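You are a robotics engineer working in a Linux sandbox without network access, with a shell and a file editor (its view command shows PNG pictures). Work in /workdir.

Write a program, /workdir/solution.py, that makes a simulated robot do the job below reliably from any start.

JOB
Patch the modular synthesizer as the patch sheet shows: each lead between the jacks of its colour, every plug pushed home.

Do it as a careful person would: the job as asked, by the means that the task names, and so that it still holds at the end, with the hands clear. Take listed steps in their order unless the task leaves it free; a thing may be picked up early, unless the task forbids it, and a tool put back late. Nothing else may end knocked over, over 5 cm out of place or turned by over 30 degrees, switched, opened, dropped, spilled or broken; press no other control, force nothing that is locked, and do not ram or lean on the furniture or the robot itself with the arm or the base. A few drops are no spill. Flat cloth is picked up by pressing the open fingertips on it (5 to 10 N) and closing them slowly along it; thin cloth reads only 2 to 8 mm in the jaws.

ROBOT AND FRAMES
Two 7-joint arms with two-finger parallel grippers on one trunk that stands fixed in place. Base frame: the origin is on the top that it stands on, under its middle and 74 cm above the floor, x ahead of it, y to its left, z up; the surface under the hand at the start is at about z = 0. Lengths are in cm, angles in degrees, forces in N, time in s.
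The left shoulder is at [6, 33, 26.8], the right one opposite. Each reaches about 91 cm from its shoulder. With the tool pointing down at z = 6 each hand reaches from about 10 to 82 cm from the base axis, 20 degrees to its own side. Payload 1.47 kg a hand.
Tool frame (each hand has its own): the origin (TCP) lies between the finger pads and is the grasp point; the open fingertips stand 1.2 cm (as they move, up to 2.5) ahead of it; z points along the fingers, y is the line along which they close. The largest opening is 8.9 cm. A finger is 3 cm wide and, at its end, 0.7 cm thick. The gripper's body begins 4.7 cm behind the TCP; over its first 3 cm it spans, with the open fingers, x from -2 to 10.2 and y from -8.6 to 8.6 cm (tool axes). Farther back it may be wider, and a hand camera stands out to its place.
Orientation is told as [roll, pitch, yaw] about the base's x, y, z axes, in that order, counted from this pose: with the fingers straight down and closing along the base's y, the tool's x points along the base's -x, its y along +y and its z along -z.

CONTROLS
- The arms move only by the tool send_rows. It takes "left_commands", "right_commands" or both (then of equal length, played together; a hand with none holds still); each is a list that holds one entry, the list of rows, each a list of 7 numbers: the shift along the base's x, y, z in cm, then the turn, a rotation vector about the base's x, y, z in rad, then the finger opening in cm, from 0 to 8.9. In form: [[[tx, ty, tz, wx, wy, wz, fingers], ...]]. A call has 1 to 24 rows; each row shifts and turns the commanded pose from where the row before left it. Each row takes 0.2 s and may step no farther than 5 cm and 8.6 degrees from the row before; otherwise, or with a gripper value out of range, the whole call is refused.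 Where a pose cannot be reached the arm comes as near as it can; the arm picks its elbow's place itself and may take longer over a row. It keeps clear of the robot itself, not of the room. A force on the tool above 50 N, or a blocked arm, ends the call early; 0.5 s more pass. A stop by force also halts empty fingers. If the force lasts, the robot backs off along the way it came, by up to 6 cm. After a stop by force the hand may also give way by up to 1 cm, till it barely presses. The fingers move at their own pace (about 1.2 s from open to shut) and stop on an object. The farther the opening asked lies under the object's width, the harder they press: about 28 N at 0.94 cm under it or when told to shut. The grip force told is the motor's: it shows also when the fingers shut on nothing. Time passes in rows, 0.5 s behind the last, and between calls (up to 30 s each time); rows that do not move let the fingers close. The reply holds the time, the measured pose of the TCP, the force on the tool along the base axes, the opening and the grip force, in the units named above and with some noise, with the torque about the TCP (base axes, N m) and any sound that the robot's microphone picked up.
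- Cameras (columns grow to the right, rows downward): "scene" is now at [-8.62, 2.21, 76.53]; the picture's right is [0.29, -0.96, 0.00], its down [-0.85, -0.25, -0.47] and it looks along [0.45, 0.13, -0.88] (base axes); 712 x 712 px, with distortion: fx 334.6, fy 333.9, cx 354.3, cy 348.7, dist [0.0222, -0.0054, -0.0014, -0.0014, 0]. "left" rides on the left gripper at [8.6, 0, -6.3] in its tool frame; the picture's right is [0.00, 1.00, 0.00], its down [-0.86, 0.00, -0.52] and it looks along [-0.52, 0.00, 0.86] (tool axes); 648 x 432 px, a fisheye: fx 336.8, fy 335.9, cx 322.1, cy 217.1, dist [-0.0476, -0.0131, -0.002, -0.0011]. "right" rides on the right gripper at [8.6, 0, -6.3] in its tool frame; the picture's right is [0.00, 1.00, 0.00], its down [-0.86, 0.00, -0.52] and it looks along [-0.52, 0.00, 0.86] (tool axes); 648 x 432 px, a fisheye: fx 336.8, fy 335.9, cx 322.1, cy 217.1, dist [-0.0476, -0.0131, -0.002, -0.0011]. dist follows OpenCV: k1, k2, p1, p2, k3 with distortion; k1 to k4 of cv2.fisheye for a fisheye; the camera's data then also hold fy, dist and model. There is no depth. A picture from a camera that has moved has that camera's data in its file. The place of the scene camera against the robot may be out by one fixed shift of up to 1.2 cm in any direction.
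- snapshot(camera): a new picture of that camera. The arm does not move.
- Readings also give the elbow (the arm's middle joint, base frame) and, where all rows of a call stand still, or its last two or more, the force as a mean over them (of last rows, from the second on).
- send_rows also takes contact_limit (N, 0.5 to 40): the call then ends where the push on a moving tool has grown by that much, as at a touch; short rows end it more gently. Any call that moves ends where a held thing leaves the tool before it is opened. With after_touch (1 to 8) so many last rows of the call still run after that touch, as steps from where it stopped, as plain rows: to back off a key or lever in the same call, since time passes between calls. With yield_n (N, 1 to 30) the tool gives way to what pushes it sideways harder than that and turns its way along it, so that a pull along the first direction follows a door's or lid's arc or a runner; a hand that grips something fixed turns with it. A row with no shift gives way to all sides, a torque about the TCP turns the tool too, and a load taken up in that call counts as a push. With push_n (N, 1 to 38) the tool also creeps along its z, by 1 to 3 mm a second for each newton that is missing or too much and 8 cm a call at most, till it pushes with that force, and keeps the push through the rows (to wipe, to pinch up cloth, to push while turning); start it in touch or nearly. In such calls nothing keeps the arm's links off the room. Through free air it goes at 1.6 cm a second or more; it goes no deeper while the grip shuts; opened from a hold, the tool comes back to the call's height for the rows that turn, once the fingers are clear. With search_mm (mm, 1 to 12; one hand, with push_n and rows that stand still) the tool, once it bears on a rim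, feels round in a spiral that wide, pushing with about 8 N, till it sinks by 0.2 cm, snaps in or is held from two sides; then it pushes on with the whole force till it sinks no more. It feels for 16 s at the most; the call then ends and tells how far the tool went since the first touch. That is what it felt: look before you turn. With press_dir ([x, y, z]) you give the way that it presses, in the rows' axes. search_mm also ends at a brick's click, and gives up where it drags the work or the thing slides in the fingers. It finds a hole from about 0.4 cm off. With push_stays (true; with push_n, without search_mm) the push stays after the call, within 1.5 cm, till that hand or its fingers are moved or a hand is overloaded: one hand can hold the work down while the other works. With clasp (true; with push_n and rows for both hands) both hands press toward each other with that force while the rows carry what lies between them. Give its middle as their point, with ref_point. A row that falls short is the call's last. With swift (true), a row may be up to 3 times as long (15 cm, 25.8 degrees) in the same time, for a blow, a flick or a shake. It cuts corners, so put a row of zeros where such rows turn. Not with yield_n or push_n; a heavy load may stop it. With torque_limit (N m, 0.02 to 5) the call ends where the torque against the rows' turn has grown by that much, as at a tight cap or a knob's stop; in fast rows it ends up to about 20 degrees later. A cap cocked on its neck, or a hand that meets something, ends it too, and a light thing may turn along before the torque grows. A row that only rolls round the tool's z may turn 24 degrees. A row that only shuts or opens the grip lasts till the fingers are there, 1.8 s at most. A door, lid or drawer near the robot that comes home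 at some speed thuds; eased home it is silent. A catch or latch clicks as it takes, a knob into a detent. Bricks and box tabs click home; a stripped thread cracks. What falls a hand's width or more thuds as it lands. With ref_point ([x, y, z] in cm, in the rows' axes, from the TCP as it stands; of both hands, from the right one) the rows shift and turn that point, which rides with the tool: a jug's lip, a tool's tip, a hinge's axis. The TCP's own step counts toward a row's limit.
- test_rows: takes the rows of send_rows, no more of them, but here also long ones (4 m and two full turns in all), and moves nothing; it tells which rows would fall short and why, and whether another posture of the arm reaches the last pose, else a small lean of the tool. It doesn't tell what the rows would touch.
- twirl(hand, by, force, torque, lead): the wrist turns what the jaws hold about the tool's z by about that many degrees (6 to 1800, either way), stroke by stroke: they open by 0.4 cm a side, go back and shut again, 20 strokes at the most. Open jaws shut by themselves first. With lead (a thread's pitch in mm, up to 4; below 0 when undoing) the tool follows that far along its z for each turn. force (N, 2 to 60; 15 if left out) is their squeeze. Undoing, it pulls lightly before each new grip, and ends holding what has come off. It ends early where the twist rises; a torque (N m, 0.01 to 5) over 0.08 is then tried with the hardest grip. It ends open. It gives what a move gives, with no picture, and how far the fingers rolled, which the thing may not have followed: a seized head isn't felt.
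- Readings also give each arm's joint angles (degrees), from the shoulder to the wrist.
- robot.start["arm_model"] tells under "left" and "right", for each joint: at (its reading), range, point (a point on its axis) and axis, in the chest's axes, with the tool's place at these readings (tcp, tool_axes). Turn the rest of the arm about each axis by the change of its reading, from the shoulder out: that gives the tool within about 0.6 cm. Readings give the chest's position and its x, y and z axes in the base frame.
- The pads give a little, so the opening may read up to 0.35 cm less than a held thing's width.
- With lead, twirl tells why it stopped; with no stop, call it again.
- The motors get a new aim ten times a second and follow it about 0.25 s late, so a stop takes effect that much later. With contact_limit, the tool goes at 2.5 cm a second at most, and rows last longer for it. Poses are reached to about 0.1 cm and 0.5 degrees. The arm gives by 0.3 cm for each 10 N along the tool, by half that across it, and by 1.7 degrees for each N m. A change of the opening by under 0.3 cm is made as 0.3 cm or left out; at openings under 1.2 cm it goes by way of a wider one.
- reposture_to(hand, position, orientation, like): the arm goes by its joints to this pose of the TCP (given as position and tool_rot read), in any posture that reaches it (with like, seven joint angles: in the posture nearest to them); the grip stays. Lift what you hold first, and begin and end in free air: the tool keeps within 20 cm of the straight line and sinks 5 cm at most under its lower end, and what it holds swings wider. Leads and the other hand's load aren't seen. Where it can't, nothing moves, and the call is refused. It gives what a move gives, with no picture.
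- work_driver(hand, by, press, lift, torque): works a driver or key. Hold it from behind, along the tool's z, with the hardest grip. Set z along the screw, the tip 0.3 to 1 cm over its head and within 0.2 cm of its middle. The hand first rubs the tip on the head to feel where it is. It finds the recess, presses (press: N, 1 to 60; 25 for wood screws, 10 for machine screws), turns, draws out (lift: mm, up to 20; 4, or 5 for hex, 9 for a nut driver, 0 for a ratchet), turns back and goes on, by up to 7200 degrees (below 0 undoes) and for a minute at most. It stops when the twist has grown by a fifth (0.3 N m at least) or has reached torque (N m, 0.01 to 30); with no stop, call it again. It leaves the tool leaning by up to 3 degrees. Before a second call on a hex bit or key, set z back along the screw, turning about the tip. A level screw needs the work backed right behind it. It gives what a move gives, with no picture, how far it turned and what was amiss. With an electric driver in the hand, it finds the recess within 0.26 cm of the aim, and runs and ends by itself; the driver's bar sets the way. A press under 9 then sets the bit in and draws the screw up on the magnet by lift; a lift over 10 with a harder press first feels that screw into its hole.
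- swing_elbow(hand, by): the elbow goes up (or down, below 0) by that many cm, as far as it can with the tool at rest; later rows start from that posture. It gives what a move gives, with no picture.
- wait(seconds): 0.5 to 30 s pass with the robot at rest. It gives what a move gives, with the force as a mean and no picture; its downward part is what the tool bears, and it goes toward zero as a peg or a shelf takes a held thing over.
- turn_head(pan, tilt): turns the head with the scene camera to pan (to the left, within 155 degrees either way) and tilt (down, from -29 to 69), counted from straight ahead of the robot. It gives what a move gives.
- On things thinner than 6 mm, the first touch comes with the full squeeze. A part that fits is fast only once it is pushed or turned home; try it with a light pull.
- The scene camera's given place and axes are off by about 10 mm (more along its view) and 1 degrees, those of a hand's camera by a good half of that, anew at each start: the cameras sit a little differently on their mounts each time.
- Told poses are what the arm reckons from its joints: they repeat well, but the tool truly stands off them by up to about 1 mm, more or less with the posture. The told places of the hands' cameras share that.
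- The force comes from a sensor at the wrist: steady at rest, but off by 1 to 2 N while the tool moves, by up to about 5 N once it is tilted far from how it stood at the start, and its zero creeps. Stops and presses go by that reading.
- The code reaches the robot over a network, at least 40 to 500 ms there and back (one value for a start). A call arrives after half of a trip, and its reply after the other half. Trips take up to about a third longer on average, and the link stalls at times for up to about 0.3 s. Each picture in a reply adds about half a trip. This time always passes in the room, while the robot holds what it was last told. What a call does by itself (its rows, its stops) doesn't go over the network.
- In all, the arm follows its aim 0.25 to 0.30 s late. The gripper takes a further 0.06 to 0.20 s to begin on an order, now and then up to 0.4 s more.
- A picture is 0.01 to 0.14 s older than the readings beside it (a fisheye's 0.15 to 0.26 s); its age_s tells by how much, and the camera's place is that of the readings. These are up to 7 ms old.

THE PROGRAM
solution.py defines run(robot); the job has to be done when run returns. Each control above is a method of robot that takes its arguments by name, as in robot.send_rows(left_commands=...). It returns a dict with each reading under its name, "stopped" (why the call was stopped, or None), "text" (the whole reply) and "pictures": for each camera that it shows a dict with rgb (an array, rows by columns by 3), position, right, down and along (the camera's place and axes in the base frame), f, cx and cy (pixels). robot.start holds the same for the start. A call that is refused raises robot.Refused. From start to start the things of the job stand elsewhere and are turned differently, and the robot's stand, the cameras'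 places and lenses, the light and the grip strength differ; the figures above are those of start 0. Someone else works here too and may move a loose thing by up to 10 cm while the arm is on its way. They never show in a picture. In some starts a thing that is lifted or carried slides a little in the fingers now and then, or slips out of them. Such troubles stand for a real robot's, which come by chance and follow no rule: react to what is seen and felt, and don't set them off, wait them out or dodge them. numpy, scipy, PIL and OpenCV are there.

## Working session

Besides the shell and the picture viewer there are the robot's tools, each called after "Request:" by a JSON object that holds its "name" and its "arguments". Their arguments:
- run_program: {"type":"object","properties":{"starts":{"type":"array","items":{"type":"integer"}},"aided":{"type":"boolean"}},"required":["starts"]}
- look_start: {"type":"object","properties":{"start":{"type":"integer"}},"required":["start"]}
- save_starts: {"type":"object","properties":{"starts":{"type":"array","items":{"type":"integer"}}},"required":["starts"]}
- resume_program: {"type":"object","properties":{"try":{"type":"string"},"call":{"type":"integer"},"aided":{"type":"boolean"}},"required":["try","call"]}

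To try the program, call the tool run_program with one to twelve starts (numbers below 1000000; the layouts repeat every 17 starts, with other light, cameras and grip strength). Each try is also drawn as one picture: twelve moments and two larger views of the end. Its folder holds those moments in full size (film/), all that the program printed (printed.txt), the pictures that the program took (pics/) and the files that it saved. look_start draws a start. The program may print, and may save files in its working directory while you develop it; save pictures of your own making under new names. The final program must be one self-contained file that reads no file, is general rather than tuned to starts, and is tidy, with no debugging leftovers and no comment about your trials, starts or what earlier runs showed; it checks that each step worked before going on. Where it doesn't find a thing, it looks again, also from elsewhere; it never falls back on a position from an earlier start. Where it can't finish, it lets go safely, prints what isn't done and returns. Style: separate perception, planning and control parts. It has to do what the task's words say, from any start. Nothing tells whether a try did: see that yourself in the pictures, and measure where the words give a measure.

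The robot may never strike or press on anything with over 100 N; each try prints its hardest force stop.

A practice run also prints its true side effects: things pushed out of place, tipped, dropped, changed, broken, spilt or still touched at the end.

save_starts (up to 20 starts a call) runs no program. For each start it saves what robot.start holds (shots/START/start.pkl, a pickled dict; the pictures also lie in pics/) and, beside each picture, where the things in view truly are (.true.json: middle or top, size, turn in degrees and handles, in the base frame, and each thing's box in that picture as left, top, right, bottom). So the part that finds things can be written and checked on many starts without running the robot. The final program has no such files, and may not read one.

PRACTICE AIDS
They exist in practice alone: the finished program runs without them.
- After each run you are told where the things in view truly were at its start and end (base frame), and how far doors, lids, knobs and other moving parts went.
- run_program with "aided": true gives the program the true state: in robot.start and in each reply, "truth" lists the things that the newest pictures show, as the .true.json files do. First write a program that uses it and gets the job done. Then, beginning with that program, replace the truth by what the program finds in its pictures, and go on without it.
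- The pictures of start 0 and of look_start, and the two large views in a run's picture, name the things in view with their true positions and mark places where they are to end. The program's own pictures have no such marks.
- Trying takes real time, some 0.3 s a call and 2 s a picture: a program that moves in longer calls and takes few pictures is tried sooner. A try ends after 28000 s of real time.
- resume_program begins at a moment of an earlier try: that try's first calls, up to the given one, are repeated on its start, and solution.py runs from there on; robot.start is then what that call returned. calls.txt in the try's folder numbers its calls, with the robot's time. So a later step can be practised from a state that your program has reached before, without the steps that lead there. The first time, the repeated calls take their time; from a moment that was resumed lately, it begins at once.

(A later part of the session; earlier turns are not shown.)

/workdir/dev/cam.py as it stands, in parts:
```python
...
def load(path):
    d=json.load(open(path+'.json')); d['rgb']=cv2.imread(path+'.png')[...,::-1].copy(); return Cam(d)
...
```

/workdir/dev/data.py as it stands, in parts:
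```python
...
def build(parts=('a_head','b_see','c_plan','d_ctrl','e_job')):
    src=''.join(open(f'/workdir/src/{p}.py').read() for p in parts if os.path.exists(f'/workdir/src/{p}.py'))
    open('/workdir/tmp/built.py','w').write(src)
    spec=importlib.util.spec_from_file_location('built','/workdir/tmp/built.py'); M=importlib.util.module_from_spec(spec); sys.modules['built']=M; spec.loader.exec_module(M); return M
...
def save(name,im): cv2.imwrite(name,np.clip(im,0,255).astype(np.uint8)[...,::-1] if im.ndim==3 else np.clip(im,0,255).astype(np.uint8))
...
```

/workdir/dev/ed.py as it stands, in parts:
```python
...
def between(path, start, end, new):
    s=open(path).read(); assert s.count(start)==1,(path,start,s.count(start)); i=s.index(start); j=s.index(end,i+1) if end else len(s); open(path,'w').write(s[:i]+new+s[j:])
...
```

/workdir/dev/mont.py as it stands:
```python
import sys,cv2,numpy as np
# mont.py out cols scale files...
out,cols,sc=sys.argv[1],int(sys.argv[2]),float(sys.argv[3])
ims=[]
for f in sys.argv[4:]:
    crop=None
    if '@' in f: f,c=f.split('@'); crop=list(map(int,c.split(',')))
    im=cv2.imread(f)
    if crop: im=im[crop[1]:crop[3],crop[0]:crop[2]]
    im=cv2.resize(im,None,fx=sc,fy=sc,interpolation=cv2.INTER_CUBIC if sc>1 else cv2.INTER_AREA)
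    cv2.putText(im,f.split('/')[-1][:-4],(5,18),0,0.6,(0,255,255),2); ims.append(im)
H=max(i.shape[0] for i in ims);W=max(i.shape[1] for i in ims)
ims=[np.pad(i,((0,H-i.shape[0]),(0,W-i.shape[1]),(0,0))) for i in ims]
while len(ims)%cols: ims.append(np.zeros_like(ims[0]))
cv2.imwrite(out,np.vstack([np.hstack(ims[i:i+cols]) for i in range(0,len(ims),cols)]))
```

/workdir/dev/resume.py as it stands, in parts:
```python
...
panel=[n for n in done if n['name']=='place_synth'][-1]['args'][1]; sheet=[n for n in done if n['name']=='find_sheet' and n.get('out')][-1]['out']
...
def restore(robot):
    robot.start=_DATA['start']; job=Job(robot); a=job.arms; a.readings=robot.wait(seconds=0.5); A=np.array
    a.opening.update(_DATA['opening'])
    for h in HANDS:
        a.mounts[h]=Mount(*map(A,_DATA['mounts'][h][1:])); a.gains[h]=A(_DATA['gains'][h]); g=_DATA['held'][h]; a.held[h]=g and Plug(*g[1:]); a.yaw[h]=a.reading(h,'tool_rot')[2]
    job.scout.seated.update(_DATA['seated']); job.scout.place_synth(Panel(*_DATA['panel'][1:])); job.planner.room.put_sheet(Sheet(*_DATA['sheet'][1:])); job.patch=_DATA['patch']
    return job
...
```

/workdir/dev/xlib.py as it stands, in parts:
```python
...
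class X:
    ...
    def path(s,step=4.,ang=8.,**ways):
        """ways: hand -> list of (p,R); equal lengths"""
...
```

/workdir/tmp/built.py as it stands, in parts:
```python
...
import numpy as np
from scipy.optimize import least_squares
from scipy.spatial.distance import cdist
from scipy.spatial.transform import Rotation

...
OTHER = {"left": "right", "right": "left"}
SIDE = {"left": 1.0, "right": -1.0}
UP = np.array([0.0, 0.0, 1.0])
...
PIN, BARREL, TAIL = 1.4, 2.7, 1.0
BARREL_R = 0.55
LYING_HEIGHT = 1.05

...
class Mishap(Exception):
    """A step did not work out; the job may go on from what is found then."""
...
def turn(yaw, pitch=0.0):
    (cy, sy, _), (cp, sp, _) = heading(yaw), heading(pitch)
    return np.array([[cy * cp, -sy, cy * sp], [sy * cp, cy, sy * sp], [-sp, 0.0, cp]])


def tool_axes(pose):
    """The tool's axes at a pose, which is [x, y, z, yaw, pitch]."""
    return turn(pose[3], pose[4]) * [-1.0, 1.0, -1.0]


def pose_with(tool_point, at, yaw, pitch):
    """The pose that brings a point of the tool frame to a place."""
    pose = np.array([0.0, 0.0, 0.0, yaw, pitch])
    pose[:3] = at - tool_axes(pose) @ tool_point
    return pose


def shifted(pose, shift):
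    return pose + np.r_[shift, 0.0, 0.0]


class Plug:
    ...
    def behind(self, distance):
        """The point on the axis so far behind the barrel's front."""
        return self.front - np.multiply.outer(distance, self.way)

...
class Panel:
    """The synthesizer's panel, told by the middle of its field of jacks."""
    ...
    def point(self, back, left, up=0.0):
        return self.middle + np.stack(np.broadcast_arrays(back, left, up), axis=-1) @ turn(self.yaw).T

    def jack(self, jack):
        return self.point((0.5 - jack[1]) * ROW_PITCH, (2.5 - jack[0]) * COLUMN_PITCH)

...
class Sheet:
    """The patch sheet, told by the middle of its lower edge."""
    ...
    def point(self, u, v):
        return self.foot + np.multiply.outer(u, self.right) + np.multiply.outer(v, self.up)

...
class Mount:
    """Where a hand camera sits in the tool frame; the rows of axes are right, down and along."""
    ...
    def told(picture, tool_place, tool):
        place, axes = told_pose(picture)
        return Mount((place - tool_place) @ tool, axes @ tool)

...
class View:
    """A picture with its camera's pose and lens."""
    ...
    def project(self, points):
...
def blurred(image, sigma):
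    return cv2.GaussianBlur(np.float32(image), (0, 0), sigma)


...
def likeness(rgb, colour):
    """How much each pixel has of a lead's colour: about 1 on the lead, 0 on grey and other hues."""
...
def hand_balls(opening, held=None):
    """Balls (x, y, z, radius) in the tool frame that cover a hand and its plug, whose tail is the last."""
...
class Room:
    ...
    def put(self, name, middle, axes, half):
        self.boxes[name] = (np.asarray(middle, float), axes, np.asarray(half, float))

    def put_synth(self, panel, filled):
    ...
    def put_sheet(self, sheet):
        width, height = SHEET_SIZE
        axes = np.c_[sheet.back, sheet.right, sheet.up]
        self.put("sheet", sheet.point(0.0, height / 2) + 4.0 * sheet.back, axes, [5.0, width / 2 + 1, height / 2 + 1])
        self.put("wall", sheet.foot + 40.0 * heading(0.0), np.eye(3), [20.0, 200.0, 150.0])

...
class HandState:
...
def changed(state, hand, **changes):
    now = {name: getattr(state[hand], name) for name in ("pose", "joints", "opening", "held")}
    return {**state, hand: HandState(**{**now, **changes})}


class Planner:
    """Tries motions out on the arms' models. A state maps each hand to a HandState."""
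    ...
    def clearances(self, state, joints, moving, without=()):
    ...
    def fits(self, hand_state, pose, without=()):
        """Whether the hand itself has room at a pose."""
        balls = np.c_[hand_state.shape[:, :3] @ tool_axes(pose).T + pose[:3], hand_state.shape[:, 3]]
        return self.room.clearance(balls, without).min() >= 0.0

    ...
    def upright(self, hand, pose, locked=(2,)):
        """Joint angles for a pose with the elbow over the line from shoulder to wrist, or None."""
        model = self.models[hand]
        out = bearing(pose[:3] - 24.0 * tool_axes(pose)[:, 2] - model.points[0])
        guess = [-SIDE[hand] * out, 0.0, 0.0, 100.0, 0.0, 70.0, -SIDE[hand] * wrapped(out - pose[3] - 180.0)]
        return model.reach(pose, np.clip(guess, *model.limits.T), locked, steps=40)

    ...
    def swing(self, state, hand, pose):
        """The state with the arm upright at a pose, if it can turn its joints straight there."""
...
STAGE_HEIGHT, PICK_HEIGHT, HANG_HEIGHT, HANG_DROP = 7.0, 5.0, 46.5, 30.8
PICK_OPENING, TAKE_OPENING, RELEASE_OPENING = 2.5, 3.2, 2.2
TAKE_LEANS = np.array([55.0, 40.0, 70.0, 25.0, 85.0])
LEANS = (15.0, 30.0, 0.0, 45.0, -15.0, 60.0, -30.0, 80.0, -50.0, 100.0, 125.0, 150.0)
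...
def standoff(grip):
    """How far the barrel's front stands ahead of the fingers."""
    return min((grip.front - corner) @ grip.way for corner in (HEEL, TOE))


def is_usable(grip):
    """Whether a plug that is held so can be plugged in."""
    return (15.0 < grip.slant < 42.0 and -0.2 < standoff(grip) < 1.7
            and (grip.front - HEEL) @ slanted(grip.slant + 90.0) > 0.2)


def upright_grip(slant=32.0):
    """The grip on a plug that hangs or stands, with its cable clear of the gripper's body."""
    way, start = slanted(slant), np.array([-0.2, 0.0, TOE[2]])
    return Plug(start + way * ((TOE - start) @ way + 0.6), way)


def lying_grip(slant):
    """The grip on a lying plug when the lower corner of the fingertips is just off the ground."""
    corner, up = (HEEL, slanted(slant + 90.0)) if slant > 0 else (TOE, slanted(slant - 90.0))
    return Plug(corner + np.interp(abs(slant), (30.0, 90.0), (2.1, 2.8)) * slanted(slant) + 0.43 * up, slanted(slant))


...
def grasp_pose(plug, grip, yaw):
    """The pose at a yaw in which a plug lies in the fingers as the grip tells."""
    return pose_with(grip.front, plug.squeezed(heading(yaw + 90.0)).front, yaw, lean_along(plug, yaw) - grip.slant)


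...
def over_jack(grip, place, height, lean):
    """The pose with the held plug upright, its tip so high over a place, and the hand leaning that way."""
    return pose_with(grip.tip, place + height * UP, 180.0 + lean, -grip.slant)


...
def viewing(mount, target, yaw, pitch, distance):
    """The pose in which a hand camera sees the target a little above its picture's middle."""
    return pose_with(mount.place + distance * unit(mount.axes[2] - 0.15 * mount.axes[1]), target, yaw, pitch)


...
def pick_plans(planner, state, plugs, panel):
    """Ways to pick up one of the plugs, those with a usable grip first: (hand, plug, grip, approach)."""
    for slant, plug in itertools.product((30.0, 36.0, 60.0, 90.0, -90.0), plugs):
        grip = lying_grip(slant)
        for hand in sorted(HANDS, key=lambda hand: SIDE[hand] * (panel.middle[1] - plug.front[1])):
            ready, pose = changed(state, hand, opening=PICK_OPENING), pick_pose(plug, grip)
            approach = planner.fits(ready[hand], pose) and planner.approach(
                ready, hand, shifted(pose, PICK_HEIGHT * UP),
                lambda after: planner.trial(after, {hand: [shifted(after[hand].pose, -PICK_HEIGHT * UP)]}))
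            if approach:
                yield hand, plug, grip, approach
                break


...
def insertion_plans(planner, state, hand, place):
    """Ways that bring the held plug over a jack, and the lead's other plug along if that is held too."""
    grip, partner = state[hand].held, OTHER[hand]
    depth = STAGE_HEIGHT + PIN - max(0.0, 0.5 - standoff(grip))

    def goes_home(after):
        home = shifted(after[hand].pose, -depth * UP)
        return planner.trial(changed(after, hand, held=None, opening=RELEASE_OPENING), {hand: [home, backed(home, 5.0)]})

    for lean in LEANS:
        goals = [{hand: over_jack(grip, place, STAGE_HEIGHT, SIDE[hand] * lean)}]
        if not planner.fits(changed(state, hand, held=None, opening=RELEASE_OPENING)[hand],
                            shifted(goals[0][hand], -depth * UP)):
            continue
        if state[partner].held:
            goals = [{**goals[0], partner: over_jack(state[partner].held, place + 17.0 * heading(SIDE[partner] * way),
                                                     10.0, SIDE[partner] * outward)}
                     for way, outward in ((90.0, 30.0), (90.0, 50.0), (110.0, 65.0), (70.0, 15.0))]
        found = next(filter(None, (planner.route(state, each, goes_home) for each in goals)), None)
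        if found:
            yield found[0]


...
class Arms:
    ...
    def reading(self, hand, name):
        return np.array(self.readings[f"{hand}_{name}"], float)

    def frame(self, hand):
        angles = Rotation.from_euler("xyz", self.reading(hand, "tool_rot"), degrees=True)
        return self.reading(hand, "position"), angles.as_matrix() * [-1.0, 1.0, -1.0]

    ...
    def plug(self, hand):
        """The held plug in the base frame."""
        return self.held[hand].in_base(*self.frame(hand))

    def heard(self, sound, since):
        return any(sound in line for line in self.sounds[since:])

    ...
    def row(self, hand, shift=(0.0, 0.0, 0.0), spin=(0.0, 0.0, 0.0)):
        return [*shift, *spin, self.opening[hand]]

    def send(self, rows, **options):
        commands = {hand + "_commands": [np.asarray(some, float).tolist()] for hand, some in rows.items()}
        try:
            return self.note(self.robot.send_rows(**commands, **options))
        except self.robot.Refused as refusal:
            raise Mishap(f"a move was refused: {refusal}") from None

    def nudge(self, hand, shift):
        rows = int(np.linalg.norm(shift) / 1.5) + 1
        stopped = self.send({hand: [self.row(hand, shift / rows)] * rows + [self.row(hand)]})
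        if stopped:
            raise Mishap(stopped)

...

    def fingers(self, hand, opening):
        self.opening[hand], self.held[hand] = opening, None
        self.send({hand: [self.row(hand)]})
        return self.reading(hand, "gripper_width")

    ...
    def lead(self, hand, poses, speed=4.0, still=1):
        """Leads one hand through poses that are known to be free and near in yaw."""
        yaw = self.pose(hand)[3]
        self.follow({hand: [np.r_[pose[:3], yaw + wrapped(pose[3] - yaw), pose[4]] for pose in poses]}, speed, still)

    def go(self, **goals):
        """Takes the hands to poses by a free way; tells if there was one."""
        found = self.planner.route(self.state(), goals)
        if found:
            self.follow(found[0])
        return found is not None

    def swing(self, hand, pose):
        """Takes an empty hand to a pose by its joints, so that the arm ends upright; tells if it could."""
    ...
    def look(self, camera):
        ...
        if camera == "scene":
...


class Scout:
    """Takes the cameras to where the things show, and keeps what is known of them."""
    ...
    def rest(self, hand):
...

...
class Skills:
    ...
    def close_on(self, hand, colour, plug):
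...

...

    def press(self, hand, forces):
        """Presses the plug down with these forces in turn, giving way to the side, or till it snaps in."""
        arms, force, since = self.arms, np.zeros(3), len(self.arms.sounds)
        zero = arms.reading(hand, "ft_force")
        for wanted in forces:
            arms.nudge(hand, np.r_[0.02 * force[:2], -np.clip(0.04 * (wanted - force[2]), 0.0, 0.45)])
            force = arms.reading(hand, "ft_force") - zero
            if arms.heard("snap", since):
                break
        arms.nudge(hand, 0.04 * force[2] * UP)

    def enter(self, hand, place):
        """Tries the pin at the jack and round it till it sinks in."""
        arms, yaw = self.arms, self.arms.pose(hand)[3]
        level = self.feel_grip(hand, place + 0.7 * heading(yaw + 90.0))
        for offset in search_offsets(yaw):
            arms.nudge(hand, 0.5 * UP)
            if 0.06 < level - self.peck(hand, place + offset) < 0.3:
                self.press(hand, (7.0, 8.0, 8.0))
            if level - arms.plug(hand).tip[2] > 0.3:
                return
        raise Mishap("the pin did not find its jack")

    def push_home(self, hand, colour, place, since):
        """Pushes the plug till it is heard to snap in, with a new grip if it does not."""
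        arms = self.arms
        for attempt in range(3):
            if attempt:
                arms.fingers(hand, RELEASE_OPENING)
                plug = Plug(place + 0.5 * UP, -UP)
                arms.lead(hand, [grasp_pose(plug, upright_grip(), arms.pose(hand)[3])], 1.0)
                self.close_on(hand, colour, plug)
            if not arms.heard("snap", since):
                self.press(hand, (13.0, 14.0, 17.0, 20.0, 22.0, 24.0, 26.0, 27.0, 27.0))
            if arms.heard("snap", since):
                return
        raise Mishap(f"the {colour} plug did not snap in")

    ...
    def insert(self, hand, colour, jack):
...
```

```bash
cd /workdir; python - <<'E'
import sys; sys.path.insert(0,'dev'); from ed import *
sub(D,'''    def fingers(self, hand, opening):''','''    def rock(self, hand, pivot):
        """Pitches the hand to and fro about a point."""
        step = np.radians(ROCK / 2) * self.frame(hand)[1][:, 1]
        rows = [self.row(hand, spin=share * step) for share in (1, 1, -1, -1, -1, -1, 1, 1, 0)]
        stopped = self.send({hand: rows}, ref_point=(pivot - self.reading(hand, "position")).tolist())
        if stopped:
            raise Mishap(stopped)

    def fingers(self, hand, opening):''')
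between(E_,'    def press(self, hand, forces):','    def enter(self, hand, place):','''    def press(self, hand, forces):
        """Presses the plug down with these forces in turn, or till it snaps in.

        The hand gives way to the side, and rocks the plug if that wedges."""
        arms, force, since = self.arms, np.zeros(3), len(self.arms.sounds)
        zero = arms.reading(hand, "ft_force")
        for wanted in forces:
            arms.nudge(hand, np.r_[0.02 * force[:2], -np.clip(0.04 * (wanted - force[2]), 0.0, 0.45)])
            if (arms.reading(hand, "ft_force") - zero)[2] > 15.5 and not arms.heard("snap", since):
                arms.rock(hand, arms.plug(hand).behind(-0.9))
            force = arms.reading(hand, "ft_force") - zero
            if arms.heard("snap", since):
                break
        arms.nudge(hand, 0.025 * force[2] * UP)

''')
sub(E_,'''                arms.lead(hand, [grasp_pose(plug, upright_grip(), arms.pose(hand)[3])], 1.0)
                self.close_on(hand, colour, plug)
            if not arms.heard("snap", since):
                self.press(hand, (13.0, 14.0, 17.0, 20.0, 22.0, 24.0, 26.0, 27.0, 27.0))''','''                pose = grasp_pose(plug, upright_grip(), arms.pose(hand)[3])
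                for height in (0.5, 0.0):
                    arms.lead(hand, [shifted(pose, height * UP)], 1.0)
                self.close_on(hand, colour, plug)
            if not arms.heard("snap", since):
                self.press(hand, (13.0, 14.0, 17.0, 18.0, 19.0, 20.0, 22.0, 23.0, 24.0, 25.0))''')
sub(C,"-0.2 < standoff(grip) < 1.7","0.0 < standoff(grip) < 1.7")
sub(C,"(30.0, 36.0, 60.0, 90.0, -90.0)","(30.0, 36.0, 40.0, 60.0, 90.0, -90.0)")
sub(C,"TAKE_LEANS = np","ROCK = 5.0\nTAKE_LEANS = np")
E
python - <<'E'
import sys; sys.path.insert(0,'/workdir/dev'); from data import *
M=build()
for s in (30,36,40,41):
  for g in (M.lying_grip(s),M.upright_grip(s)):
    out=[]
    for d in (0,-5):
        pose=M.pose_with(g.behind(-0.9),np.array([0,0,-0.9]),180,-s+d); B=M.hand_balls(1.1); Z=(B[:,:3]@M.tool_axes(pose).T+pose[:3]); far=Z[:,0]>4
        i=np.where(far)[0][(Z[far,2]-B[far,3]).argmin()]; out.append((round(Z[i,2]-B[i,3],2),round(Z[i,0],1)))
    print(s,round(M.standoff(g),2),M.is_usable(g),out)
E
```

```text
30 0.57 True [(np.float64(3.11), np.float64(13.4)), (np.float64(1.92), np.float64(13.7))]
30 0.6 True [(np.float64(3.13), np.float64(12.7)), (np.float64(2.01), np.float64(13.0))]
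36 0.38 True [(np.float64(1.73), np.float64(13.4)), (np.float64(0.54), np.float64(13.7))]
36 0.6 True [(np.float64(1.94), np.float64(12.8)), (np.float64(0.81), np.float64(13.1))]
40 0.27 True [(np.float64(0.81), np.float64(13.4)), (np.float64(-0.37), np.float64(13.5))]
40 0.6 True [(np.float64(1.14), np.float64(12.9)), (np.float64(0.01), np.float64(13.0))]
41 0.24 True [(np.float64(0.58), np.float64(13.4)), (np.float64(-0.6), np.float64(13.5))]
41 0.6 True [(np.float64(0.94), np.float64(12.9)), (np.float64(-0.19), np.float64(13.0))]
```

```bash
cd /workdir; python - <<'E'
import sys; sys.path.insert(0,'dev'); from ed import *
sub(C,'''    for lean in LEANS:
        goals = [{hand: over_jack(grip, place, STAGE_HEIGHT, SIDE[hand] * lean)}]
        if not planner.fits(changed(state, hand, held=None, opening=RELEASE_OPENING)[hand],
                            shifted(goals[0][hand], -depth * UP)):
            continue
''','''    released = changed(state, hand, held=None, opening=RELEASE_OPENING)[hand]
    for lean in LEANS:
        goals = [{hand: over_jack(grip, place, STAGE_HEIGHT, SIDE[hand] * lean)}]
        rocked = pose_with(grip.tip, place + (STAGE_HEIGHT - depth + 0.4) * UP, goals[0][hand][3], -grip.slant - ROCK)
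        if not (planner.fits(released, shifted(goals[0][hand], -depth * UP)) and planner.fits(released, rocked)):
            continue
''')
E
cat > tmp/x.py <<'E'
def run(robot):
    job=restore(robot); a=job.arms; sc=job.scout
    job.planner.room.put('cables',sc.panel.point(-4,0,0),turn(sc.panel.yaw),[9,20,13])
    T=sc.panel.point(-3,3,3)
    for h,L in (('right',[(-180,-15,28),(-140,-15,28),(-220,-15,28),(-250,-10,28),(-200,-35,28),(-180,15,28)]),('left',[(-120,-15,28),(-90,0,28),(-180,10,28),(-160,-30,28)])):
        sc.rest(OTHER[h])
        for v in L:
            try:
                p=viewing(a.mounts[h],T,*v); ok=a.go(**{h:p}) or a.swing(h,p)
                print(h,v,ok,p.round(),robot.t)
                if ok: a.look(h)
            except Mishap as e: print(h,v,e,a.readings['text'][-300:])
    sc.rest('left')
E
python dev/resume.py runs/016_start40 302 tmp/x.py
```

```text
(no output)
```

Request:
{"name": "resume_program", "arguments": {"try": "016_start40", "call": 302, "aided": true}}

```text
start 40: the program ran to its end; ended at 505 s after 9 calls; force stops 0; side effects: synth red lead is still touched; synth green lead is still touched; picture: runs/020_start40/film.png
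truly, at the start (base frame, cm): red patch lead middle [27.0, 65.7, 0.8]; red plug middle [17.2, 67.4, 1.1], turned -88.0 degrees; red plug middle [17.3, 63.4, 1.1], turned -88.0 degrees; yellow patch lead middle [27.2, 57.8, 0.8]; yellow plug middle [17.4, 59.4, 1.1], turned -88.0 degrees; yellow plug middle [17.6, 55.4, 1.1], turned -88.0 degrees; green patch lead middle [25.4, 6.5, 0.8]; green plug middle [15.6, 8.5, 1.1], turned -90.0 degrees; green plug middle [15.6, 4.5, 1.1], turned -90.0 degrees; blue patch lead middle [25.4, -1.5, 0.8]; blue plug middle [15.6, 0.5, 1.1], turned -90.0 degrees; blue plug middle [15.6, -3.5, 1.1], turned -90.0 degrees; purple patch lead middle [25.4, -9.5, 0.8]; purple plug middle [15.6, -7.5, 1.1], turned -90.0 degrees; purple plug middle [15.6, -11.5, 1.1], turned -90.0 degrees; teal t-shirt middle [27.2, 83.2, 4.8], its own corners (two of the hem, then the upper outer ends) [[28.1, 73.8, 0.7], [25.3, 84.2, 0.6], [40.2, 75.1, 1.6], [21.3, 76.3, 0.5]], the middle of its top edge [30.5, 94.2, 0.9], 12% lying open
truly, at the end (base frame, cm): red patch lead middle [14.3, 40.3, 9.4]; red plug middle [16.9, 33.3, 6.4], turned -19.0 degrees; red plug middle [20.6, 44.5, 6.5], turned 106.0 degrees; yellow patch lead middle [16.9, 36.1, 8.1]; yellow plug middle [16.6, 44.4, 6.5], turned 105.0 degrees; yellow plug middle [21.0, 27.9, 6.4], turned -95.0 degrees; green patch lead middle [16.9, 29.4, 12.1]; green plug middle [20.9, 33.4, 6.5], turned -99.0 degrees; green plug middle [21.2, 22.3, 6.4], turned 76.0 degrees; blue patch lead middle [15.6, 22.5, 8.9]; blue plug middle [21.3, 16.8, 6.4], turned 76.0 degrees; blue plug middle [17.0, 27.8, 6.4], turned -176.0 degrees; purple patch lead middle [13.8, 19.2, 6.4]; purple plug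 middle [17.3, 16.7, 6.4], turned 78.0 degrees; purple plug middle [17.2, 22.2, 6.4], turned -176.0 degrees; teal t-shirt middle [27.2, 83.2, 4.8], its own corners (two of the hem, then the upper outer ends) [[28.1, 73.8, 0.7], [25.3, 84.2, 0.6], [40.2, 75.1, 1.6], [21.3, 76.3, 0.5]], the middle of its top edge [30.5, 94.2, 0.9], 12% lying open
right (-180, -15, 28) False [  23.   34.   26. -180.  -15.] 485.2
right (-140, -15, 28) False [  21.   38.   26. -140.  -15.] 485.2
right (-220, -15, 28) False [  21.   29.   26. -220.  -15.] 485.2
right (-250, -10, 28) False [  18.   29.   27. -250.  -10.] 485.2
right (-200, -35, 28) True [  28.   29.   23. -200.  -35.] 490.4
right (-180, 15, 28) False [  13.   34.   27. -180.   15.] 490.4
left (-120, -15, 28) True [  20.   39.   27. -120.  -15.] 497.9
left (-90, 0, 28) False [ 16.  35.  28. -90.   0.] 497.9
left (-180, 10, 28) False [  14.   33.   28. -180.   10.] 497.9
left (-160, -30, 28) True [  27.   37.   24. -160.  -30.] 501.4
cpu 4.1 t 504.5
```

```bash
cd /workdir; ls runs/020_start40/pics | tail; python dev/mont.py tmp/m.png 2 1.0 $(ls runs/020_start40/pics/*.png | sort -t/ -k4 -n | tail -3)
```

```text
348_right.json
348_right.png
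351_left.json
351_left.png
353_left.json
353_left.png
```

View /workdir/tmp/m.png

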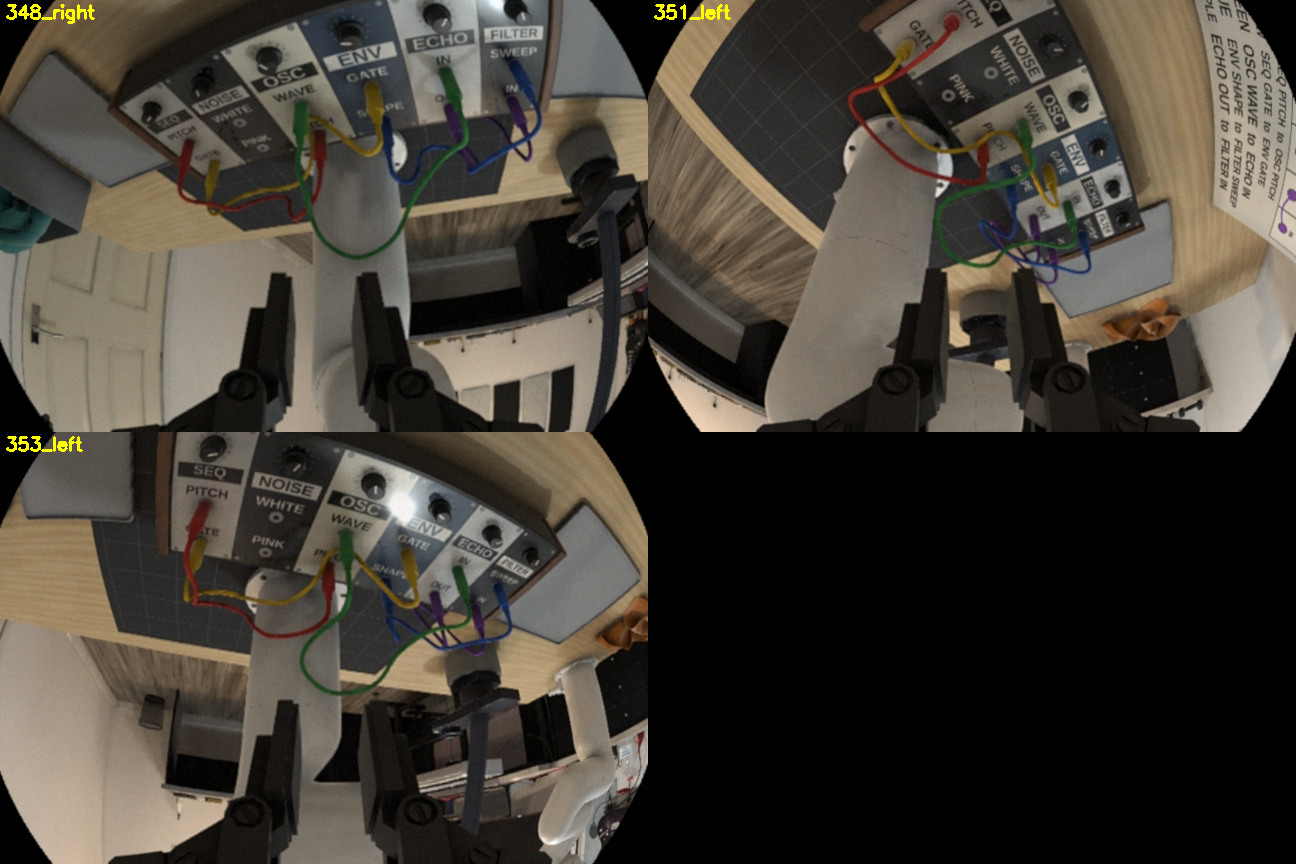

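```bash
cd /workdir; cat >> dev/data.py <<'E'
def resumed_views(M,run,base):
    """Views of a resumed experiment, with the base run's calibration."""
    log=pickle.load(open(run+'/log.pkl','rb')); notes=pickle.load(open(base+'/notes.pkl','rb'))
    last=max([n for n in notes if 'mounts' in n],key=lambda n:n['n1']); files=sorted(glob.glob(run+'/pics/*.png'),key=lambda f:int(f.split('/')[-1].split('_')[0]))
    out=[]; now=None
    for n,kw,d in log[1:]:
        if 'left_position' in d: now=d
        if n=='snapshot': out.append((kw['camera'],d,now))
    V=[]
    for (c,d,now),f in zip(out,files[-len(out):]):
        p=d['pictures'][c]; p['rgb']=cv2.imread(f)[...,::-1].copy()
        v=M.View(p,np.ones(3)) if c=='scene' else M.View(p,last['gains'][c],M.Mount(*last['mounts'][c][1:]),frame(now,c)); v.file=f; v.truth=d.get('truth'); V.append(v)
    panel=M.Panel(*[n for n in notes if n['name']=='place_synth'][-1]['args'][1][1:])
    return V,panel
PATCH={'red':[(0,0),(2,1)],'yellow':[(0,1),(3,0)],'green':[(2,0),(4,0)],'blue':[(3,1),(5,0)],'purple':[(4,1),(5,1)]}
def draw_cables(M,V,panel,cables,name):
    col={'red':(255,0,0),'yellow':(200,170,0),'green':(0,160,0),'blue':(0,0,255),'purple':(170,0,200)}
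    ims=[]
    for v in V:
        im=np.clip(v.rgb,0,255).astype(np.uint8).copy()
        for c,P in cables.items():
            for p in v.project(P): cv2.circle(im,(int(round(p[0])),int(round(p[1]))),1,(255,255,255),-1)
        ims.append(im)
    im=np.full((432,648,3),255,np.uint8); s=10
    top=lambda p:(int(210-(p[1]-panel.middle[1])*s),int(150-(p[0]-panel.middle[0])*s)); side=lambda p:(int(550+(p[0]-panel.middle[0])*s),int(420-p[2]*s))
    cv2.circle(im,top([6,33]),46,(0,0,0),1); cv2.rectangle(im,side([1.4,0,0]),side([10.6,0,26]),(0,0,0),1)
    for j in M.JACKS: cv2.circle(im,top(panel.jack(j)),4,(0,0,0),1); cv2.circle(im,side(panel.jack(j)),4,(0,0,0),1)
    for c,P in cables.items():
        for f in(top,side): cv2.polylines(im,[np.array([f(p) for p in P])],False,col[c],2)
    ims.append(im)
    while len(ims)%2: ims.append(0*im)
    save(name,np.vstack([np.hstack(ims[i:i+2]) for i in range(0,len(ims),2)]))
E
python - <<'E'
import sys; sys.path.insert(0,'dev'); from ed import *
sub(A,"from scipy.optimize import least_squares\n","from scipy.optimize import least_squares\nfrom scipy.sparse.csgraph import dijkstra\n")
s=open(B).read().rstrip('\n')+'''


def trace_cable(views, colour, panel, jacks):
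    """Points a centimetre apart along a plugged lead's cable, where its colour shows in all views; or None."""
    ends = np.array([panel.jack(jack) + (BARREL + TAIL) * UP for jack in jacks])
    box = np.mgrid[-15.0:15.0:0.3, -15.0:15.0:0.3, -9.0:14.0:0.3].reshape(3, -1).T + ends.mean(axis=0)
    points = box[cdist(box, ends).sum(axis=1) < CABLE]
    for view in views:
        image = cv2.dilate(likeness(blurred(view.rgb, 0.7), colour), np.ones((3, 3)))
        columns, rows = np.clip(view.project(points).round().astype(int), -1, image.shape[::-1]).T
        points = points[np.pad(image, (0, 1))[rows, columns] > 0.4]
    points = np.r_[ends, points[::len(points) // 2500 + 1]]
    steps = cdist(points, points)
    costs, before = dijkstra((steps + steps ** 3) * (steps < 4.0), indices=0, return_predecessors=True)
    if np.isinf(costs[1]):
        return None
    chain = [1]
    while chain[-1]:
        chain.append(before[chain[-1]])
    path = points[chain[::-1]]
    lengths = np.r_[0.0, np.cumsum(np.linalg.norm(np.diff(path, axis=0), axis=1))]
    stations = np.clip(np.arange(0.0, lengths[-1] + 0.5)[:, None] + np.linspace(-0.6, 0.6, 5), 0.0, lengths[-1])
    return np.column_stack([np.interp(stations, lengths, values).mean(axis=1) for values in path.T])


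'''
open(B,'w').write(s)
sub(A,"BARREL_R = 0.55\n","BARREL_R, CABLE = 0.55, 28.0\n")
E
cat > tmp/t.py <<'E'
import sys,time; sys.path.insert(0,'dev'); from data import *
np.set_printoptions(precision=1,suppress=True,linewidth=200)
M=build(); V,panel=resumed_views(M,sys.argv[1],sys.argv[2]); V=[V[int(i)] for i in sys.argv[3:]] or V[-3:]; C={}
for c,j in PATCH.items():
    t=time.time(); P=M.trace_cable(V,c,panel,j)
    if P is None: print(c,None); continue
    C[c]=P; d=np.linalg.norm(P[:,:2]-[6,33],axis=1); print(c,len(P),'len %.1f'%np.linalg.norm(np.diff(P,axis=0),axis=1).sum(),'near %.1f'%d.min(),P[d.argmin()],'mean',P.mean(0),'top %.1f'%P[:,2].max(),'%.1fs'%(time.time()-t))
print([(t['name'],t['centre']) for t in V[-1].truth or [] if 'lead' in t['name']])
draw_cables(M,V,panel,C,'tmp/m.png')
E
python tmp/t.py runs/020_start40 runs/016_start40
```

```text
red 30 len 26.6 near 7.9 [11.5 38.6  9. ] mean [14.5 40.3  9.5] top 11.3 0.8s
yellow 30 len 26.4 near 9.0 [13.9 37.3  8.3] mean [17.1 36.   8.4] top 10.3 0.6s
green 32 len 28.6 near 7.3 [13.3 33.  14.7] mean [17.  29.6 12.3] top 15.2 0.6s
blue 18 len 15.6 near 11.9 [16.2 27.  10.2] mean [17.7 22.  10.2] top 10.7 0.7s
purple 9 len 6.9 near 15.6 [17.2 22.1  9.1] mean [17.5 19.5  9.2] top 10.0 0.5s
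[('red patch lead', [14.3, 40.3, 9.4]), ('yellow patch lead', [16.9, 36.1, 8.1]), ('green patch lead', [16.9, 29.4, 12.1]), ('blue patch lead', [15.6, 22.5, 8.9]), ('purple patch lead', [13.8, 19.2, 6.4])]
```

View /workdir/tmp/m.png

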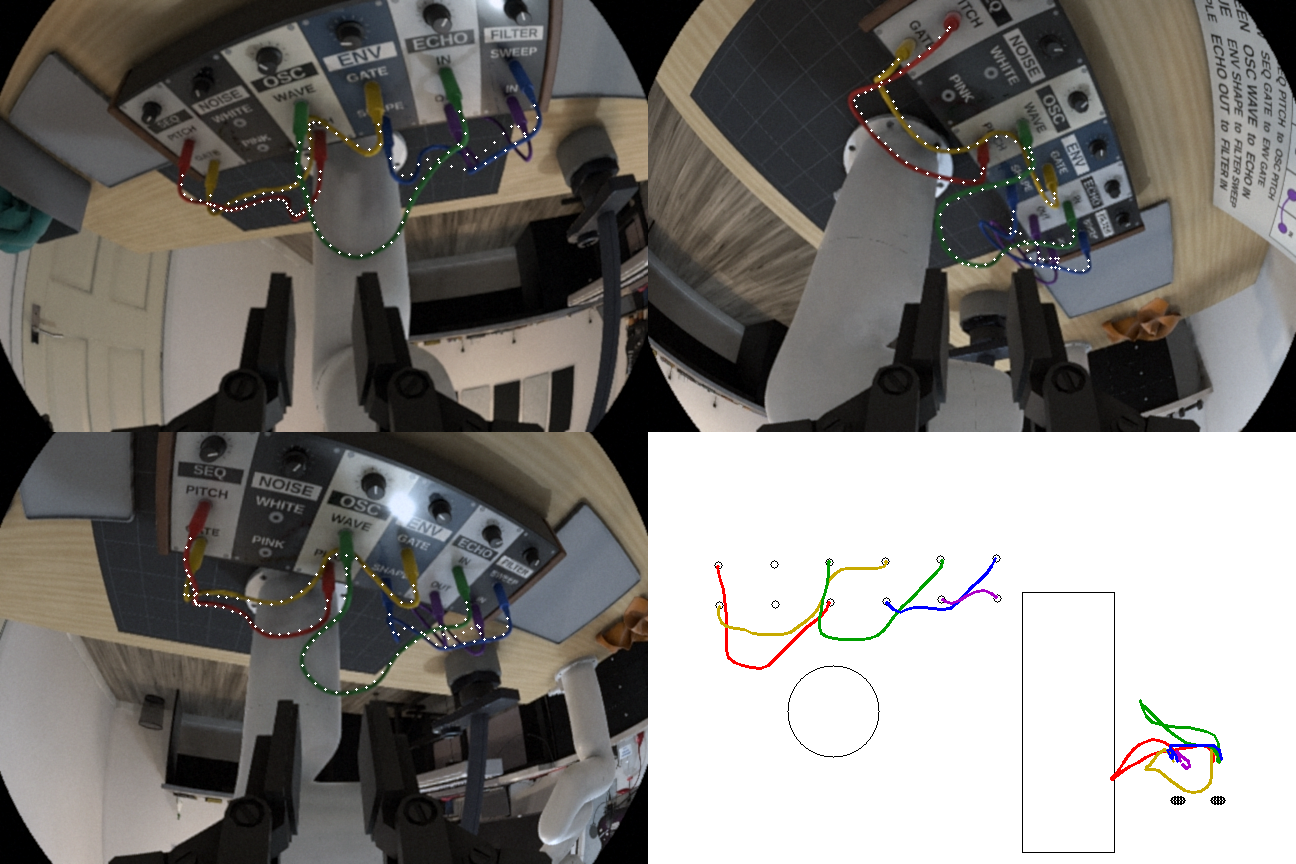

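```bash
cd /workdir; cat > tmp/v.py <<'E'
import sys,time; sys.path.insert(0,'dev'); from data import *
np.set_printoptions(precision=0,suppress=True,linewidth=200)
M=build(); st=pickle.load(open('shots/2/start.pkl','rb'))
mounts={h:M.Mount.told(st['pictures'][h],*frame(st,h)) for h in M.HANDS}
LAY=[(18.3,33.3,1.2),(17.5,32.5,-4),(19.6,22.6,-4),(19.5,27.5,1.7),(22.9,27,1.6),(28.5,30.6,1.3),(29.5,26.6,-6.5),(23.6,21.5,3)]
res={}
for x,y,yaw in LAY:
    pl=M.Planner(st); panel=M.Panel([x,y,5.3],yaw); pl.room.put_synth(panel,M.JACKS); pl.room.put_sheet(M.Sheet([x+19.6,y-3,0],0))
    pl.room.put('cables',panel.point(0,0,0),M.turn(yaw),[11,18,12])
    rest={h:np.array(M.Scout.REST[h]) for h in M.HANDS}
    S={h:M.HandState(rest[h],pl.upright(h,rest[h]),2.2,None) for h in M.HANDS}
    for h,left,yw,p,d in [(h,l,yw,p,d) for h,ls,ys in (('left',(6,0),(-90,-120,-150,-180,-205)),('right',(0,-5),(-160,-180,-205,-235,-270))) for l in ls for yw in ys for p in (0,-15,-30,-42) for d in (30,)]:
        pose=M.viewing(mounts[h],panel.point(-1,left,3),yw,p,d); q=pl.upright(h,pose,())
        ok=q is not None and pl.clearances(S,{**{k:S[k].joints for k in S},h:q},[h]).min()
        res.setdefault((h,left,yw,p,d),[pose[:3]+M.tool_axes(pose)@mounts[h].place-panel.middle]).append(ok if ok is not False else -9)
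for k,v in res.items():
    if min(v[1:])>-0.5: print(k,v[0],np.array(v[1:]))
E
python tmp/v.py
```

```text
('left', 6, -90, 0, 30) [-1. 18. 31.] [ 4.  3.  2.  2.  4. 10. 10.  4.]
('left', 6, -90, -15, 30) [-1. 24. 27.] [5. 4. 2. 4. 6. 8. 8. 4.]
('left', 6, -90, -30, 30) [-1. 30. 21.] [5. 5. 5. 5. 5. 5. 5. 5.]
('left', 6, -90, -42, 30) [-1. 33. 16.] [4. 4. 4. 4. 4. 4. 4. 4.]
('left', 6, -120, 0, 30) [ 5. 16. 31.] [ 6.  5.  3.  4.  6. 10. 10.  6.]
('left', 6, -120, -15, 30) [ 8. 22. 27.] [8. 8. 7. 8. 8. 8. 8. 8.]
('left', 6, -120, -30, 30) [11. 27. 21.] [5. 5. 5. 5. 5. 5. 5. 5.]
('left', 6, -120, -42, 30) [12. 29. 16.] [2. 3. 3. 2. 2. 2. 3. 2.]
('left', 6, -150, 0, 30) [ 9. 12. 31.] [ 7.  6.  6.  6.  9. 10. 10.  9.]
('left', 6, -150, -15, 30) [15. 15. 27.] [8. 8. 8. 8. 8. 8. 8. 8.]
('left', 6, -150, -30, 30) [20. 18. 21.] [5. 5. 5. 5. 5. 5. 5. 5.]
('left', 6, -150, -42, 30) [22. 20. 16.] [3. 2. 2. 3. 3. 3. 2. 3.]
('left', 6, -180, 0, 30) [10.  6. 31.] [ 6.  6.  7.  6. 10. 10. 10. 10.]
('left', 6, -180, -15, 30) [17.  6. 27.] [8. 8. 8. 8. 8. 8. 8. 8.]
('left', 6, -180, -30, 30) [23.  6. 21.] [5. 5. 5. 5. 5. 5. 5. 5.]
('left', 6, -205, 0, 30) [ 9.  1. 31.] [ 5.  4.  8.  6.  9. 10. 10. 10.]
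('left', 6, -205, -15, 30) [15. -2. 27.] [8. 8. 8. 8. 8. 8. 8. 8.]
('left', 6, -205, -30, 30) [20. -4. 21.] [5. 5. 5. 5. 5. 5. 5. 5.]
('left', 6, -205, -42, 30) [23. -5. 16.] [2. 1. 1. 2. 2. 2. 1. 2.]
('left', 0, -90, 0, 30) [-1. 12. 31.] [ 1.  0.  4.  1.  4.  9. 10.  7.]
('left', 0, -90, -15, 30) [-1. 18. 27.] [3. 2. 0. 1. 3. 8. 8. 4.]
('left', 0, -90, -30, 30) [-1. 24. 21.] [5. 5. 0. 3. 5. 5. 5. 3.]
('left', 0, -90, -42, 30) [-1. 27. 16.] [2. 2. 2. 2. 2. 2. 2. 2.]
('left', 0, -120, 0, 30) [ 5. 10. 31.] [ 3.  2.  4.  3.  6. 10. 10.  7.]
('left', 0, -120, -15, 30) [ 8. 16. 27.] [7. 6. 5. 6. 8. 8. 8. 8.]
('left', 0, -120, -30, 30) [11. 21. 21.] [5. 5. 5. 5. 5. 5. 5. 5.]
('left', 0, -120, -42, 30) [13. 23. 16.] [2. 2. 2. 2. 2. 2. 2. 2.]
('left', 0, -150, 0, 30) [ 9.  6. 31.] [ 5.  4.  6.  5.  8. 10. 10. 10.]
('left', 0, -150, -15, 30) [15.  9. 27.] [8. 8. 8. 8. 8. 8. 8. 8.]
('left', 0, -150, -30, 30) [20. 12. 21.] [5. 5. 5. 5. 5. 5. 5. 5.]
('left', 0, -150, -42, 30) [22. 14. 16.] [3. 2. 2. 3. 3. 3. 2. 3.]
('left', 0, -180, 0, 30) [11. -0. 31.] [ 5.  4.  9.  7. 10. 10. 10. 10.]
('left', 0, -180, -15, 30) [17. -0. 27.] [8. 8. 8. 8. 8. 8. 8. 8.]
('left', 0, -180, -30, 30) [23. -0. 21.] [5. 5. 5. 5. 5. 5. 5. 5.]
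('left', 0, -180, -42, 30) [26. -0. 16.] [-0. -0. -0. -0. -0. -0. -0. -0.]
('left', 0, -205, 0, 30) [ 9. -5. 31.] [ 5.  4. 10.  8. 10. 10. 10. 10.]
('left', 0, -205, -15, 30) [16. -8. 27.] [8. 8. 8. 8. 8. 8. 8. 8.]
('left', 0, -205, -30, 30) [ 21. -10.  21.] [5. 5. 5. 5. 5. 5. 5. 5.]
('left', 0, -205, -42, 30) [ 24. -11.  16.] [2. 2. 2. 2. 2. 2. 2. 2.]
('right', 0, -205, -15, 30) [16. -8. 27.] [2. 1. 7. 4. 8. 8. 8. 8.]
('right', 0, -205, -30, 30) [ 21. -10.  21.] [5. 5. 5. 5. 5. 5. 5. 5.]
('right', 0, -235, -30, 30) [ 13. -20.  21.] [5. 4. 5. 5. 5. 5. 5. 5.]
('right', 0, -235, -42, 30) [ 15. -22.  16.] [2. 2. 2. 2. 2. 2. 2. 2.]
('right', 0, -270, -30, 30) [ -1. -24.  21.] [1. 1. 5. 3. 5. 5. 5. 5.]
('right', 0, -270, -42, 30) [ -1. -27.  16.] [ 0. -0.  2.  2.  2.  2.  2.  2.]
('right', -5, -205, -15, 30) [ 16. -13.  27.] [3. 2. 8. 7. 8. 8. 8. 8.]
('right', -5, -205, -30, 30) [ 21. -15.  21.] [5. 5. 5. 5. 5. 5. 5. 5.]
('right', -5, -205, -42, 30) [ 24. -16.  16.] [2. 2. 2. 2. 2. 2. 2. 2.]
('right', -5, -235, -15, 30) [ 10. -20.  27.] [2. 2. 8. 7. 8. 8. 8. 8.]
('right', -5, -235, -30, 30) [ 13. -25.  21.] [5. 5. 5. 5. 5. 5. 5. 5.]
('right', -5, -235, -42, 30) [ 15. -27.  16.] [2. 2. 2. 2. 2. 2. 2. 2.]
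('right', -5, -270, -15, 30) [ -1. -23.  27.] [1. 1. 4. 3. 6. 7. 8. 7.]
('right', -5, -270, -30, 30) [ -1. -29.  21.] [3. 2. 5. 5. 5. 5. 5. 5.]
('right', -5, -270, -42, 30) [ -1. -32.  16.] [2. 1. 3. 4. 4. 4. 3. 3.]
```

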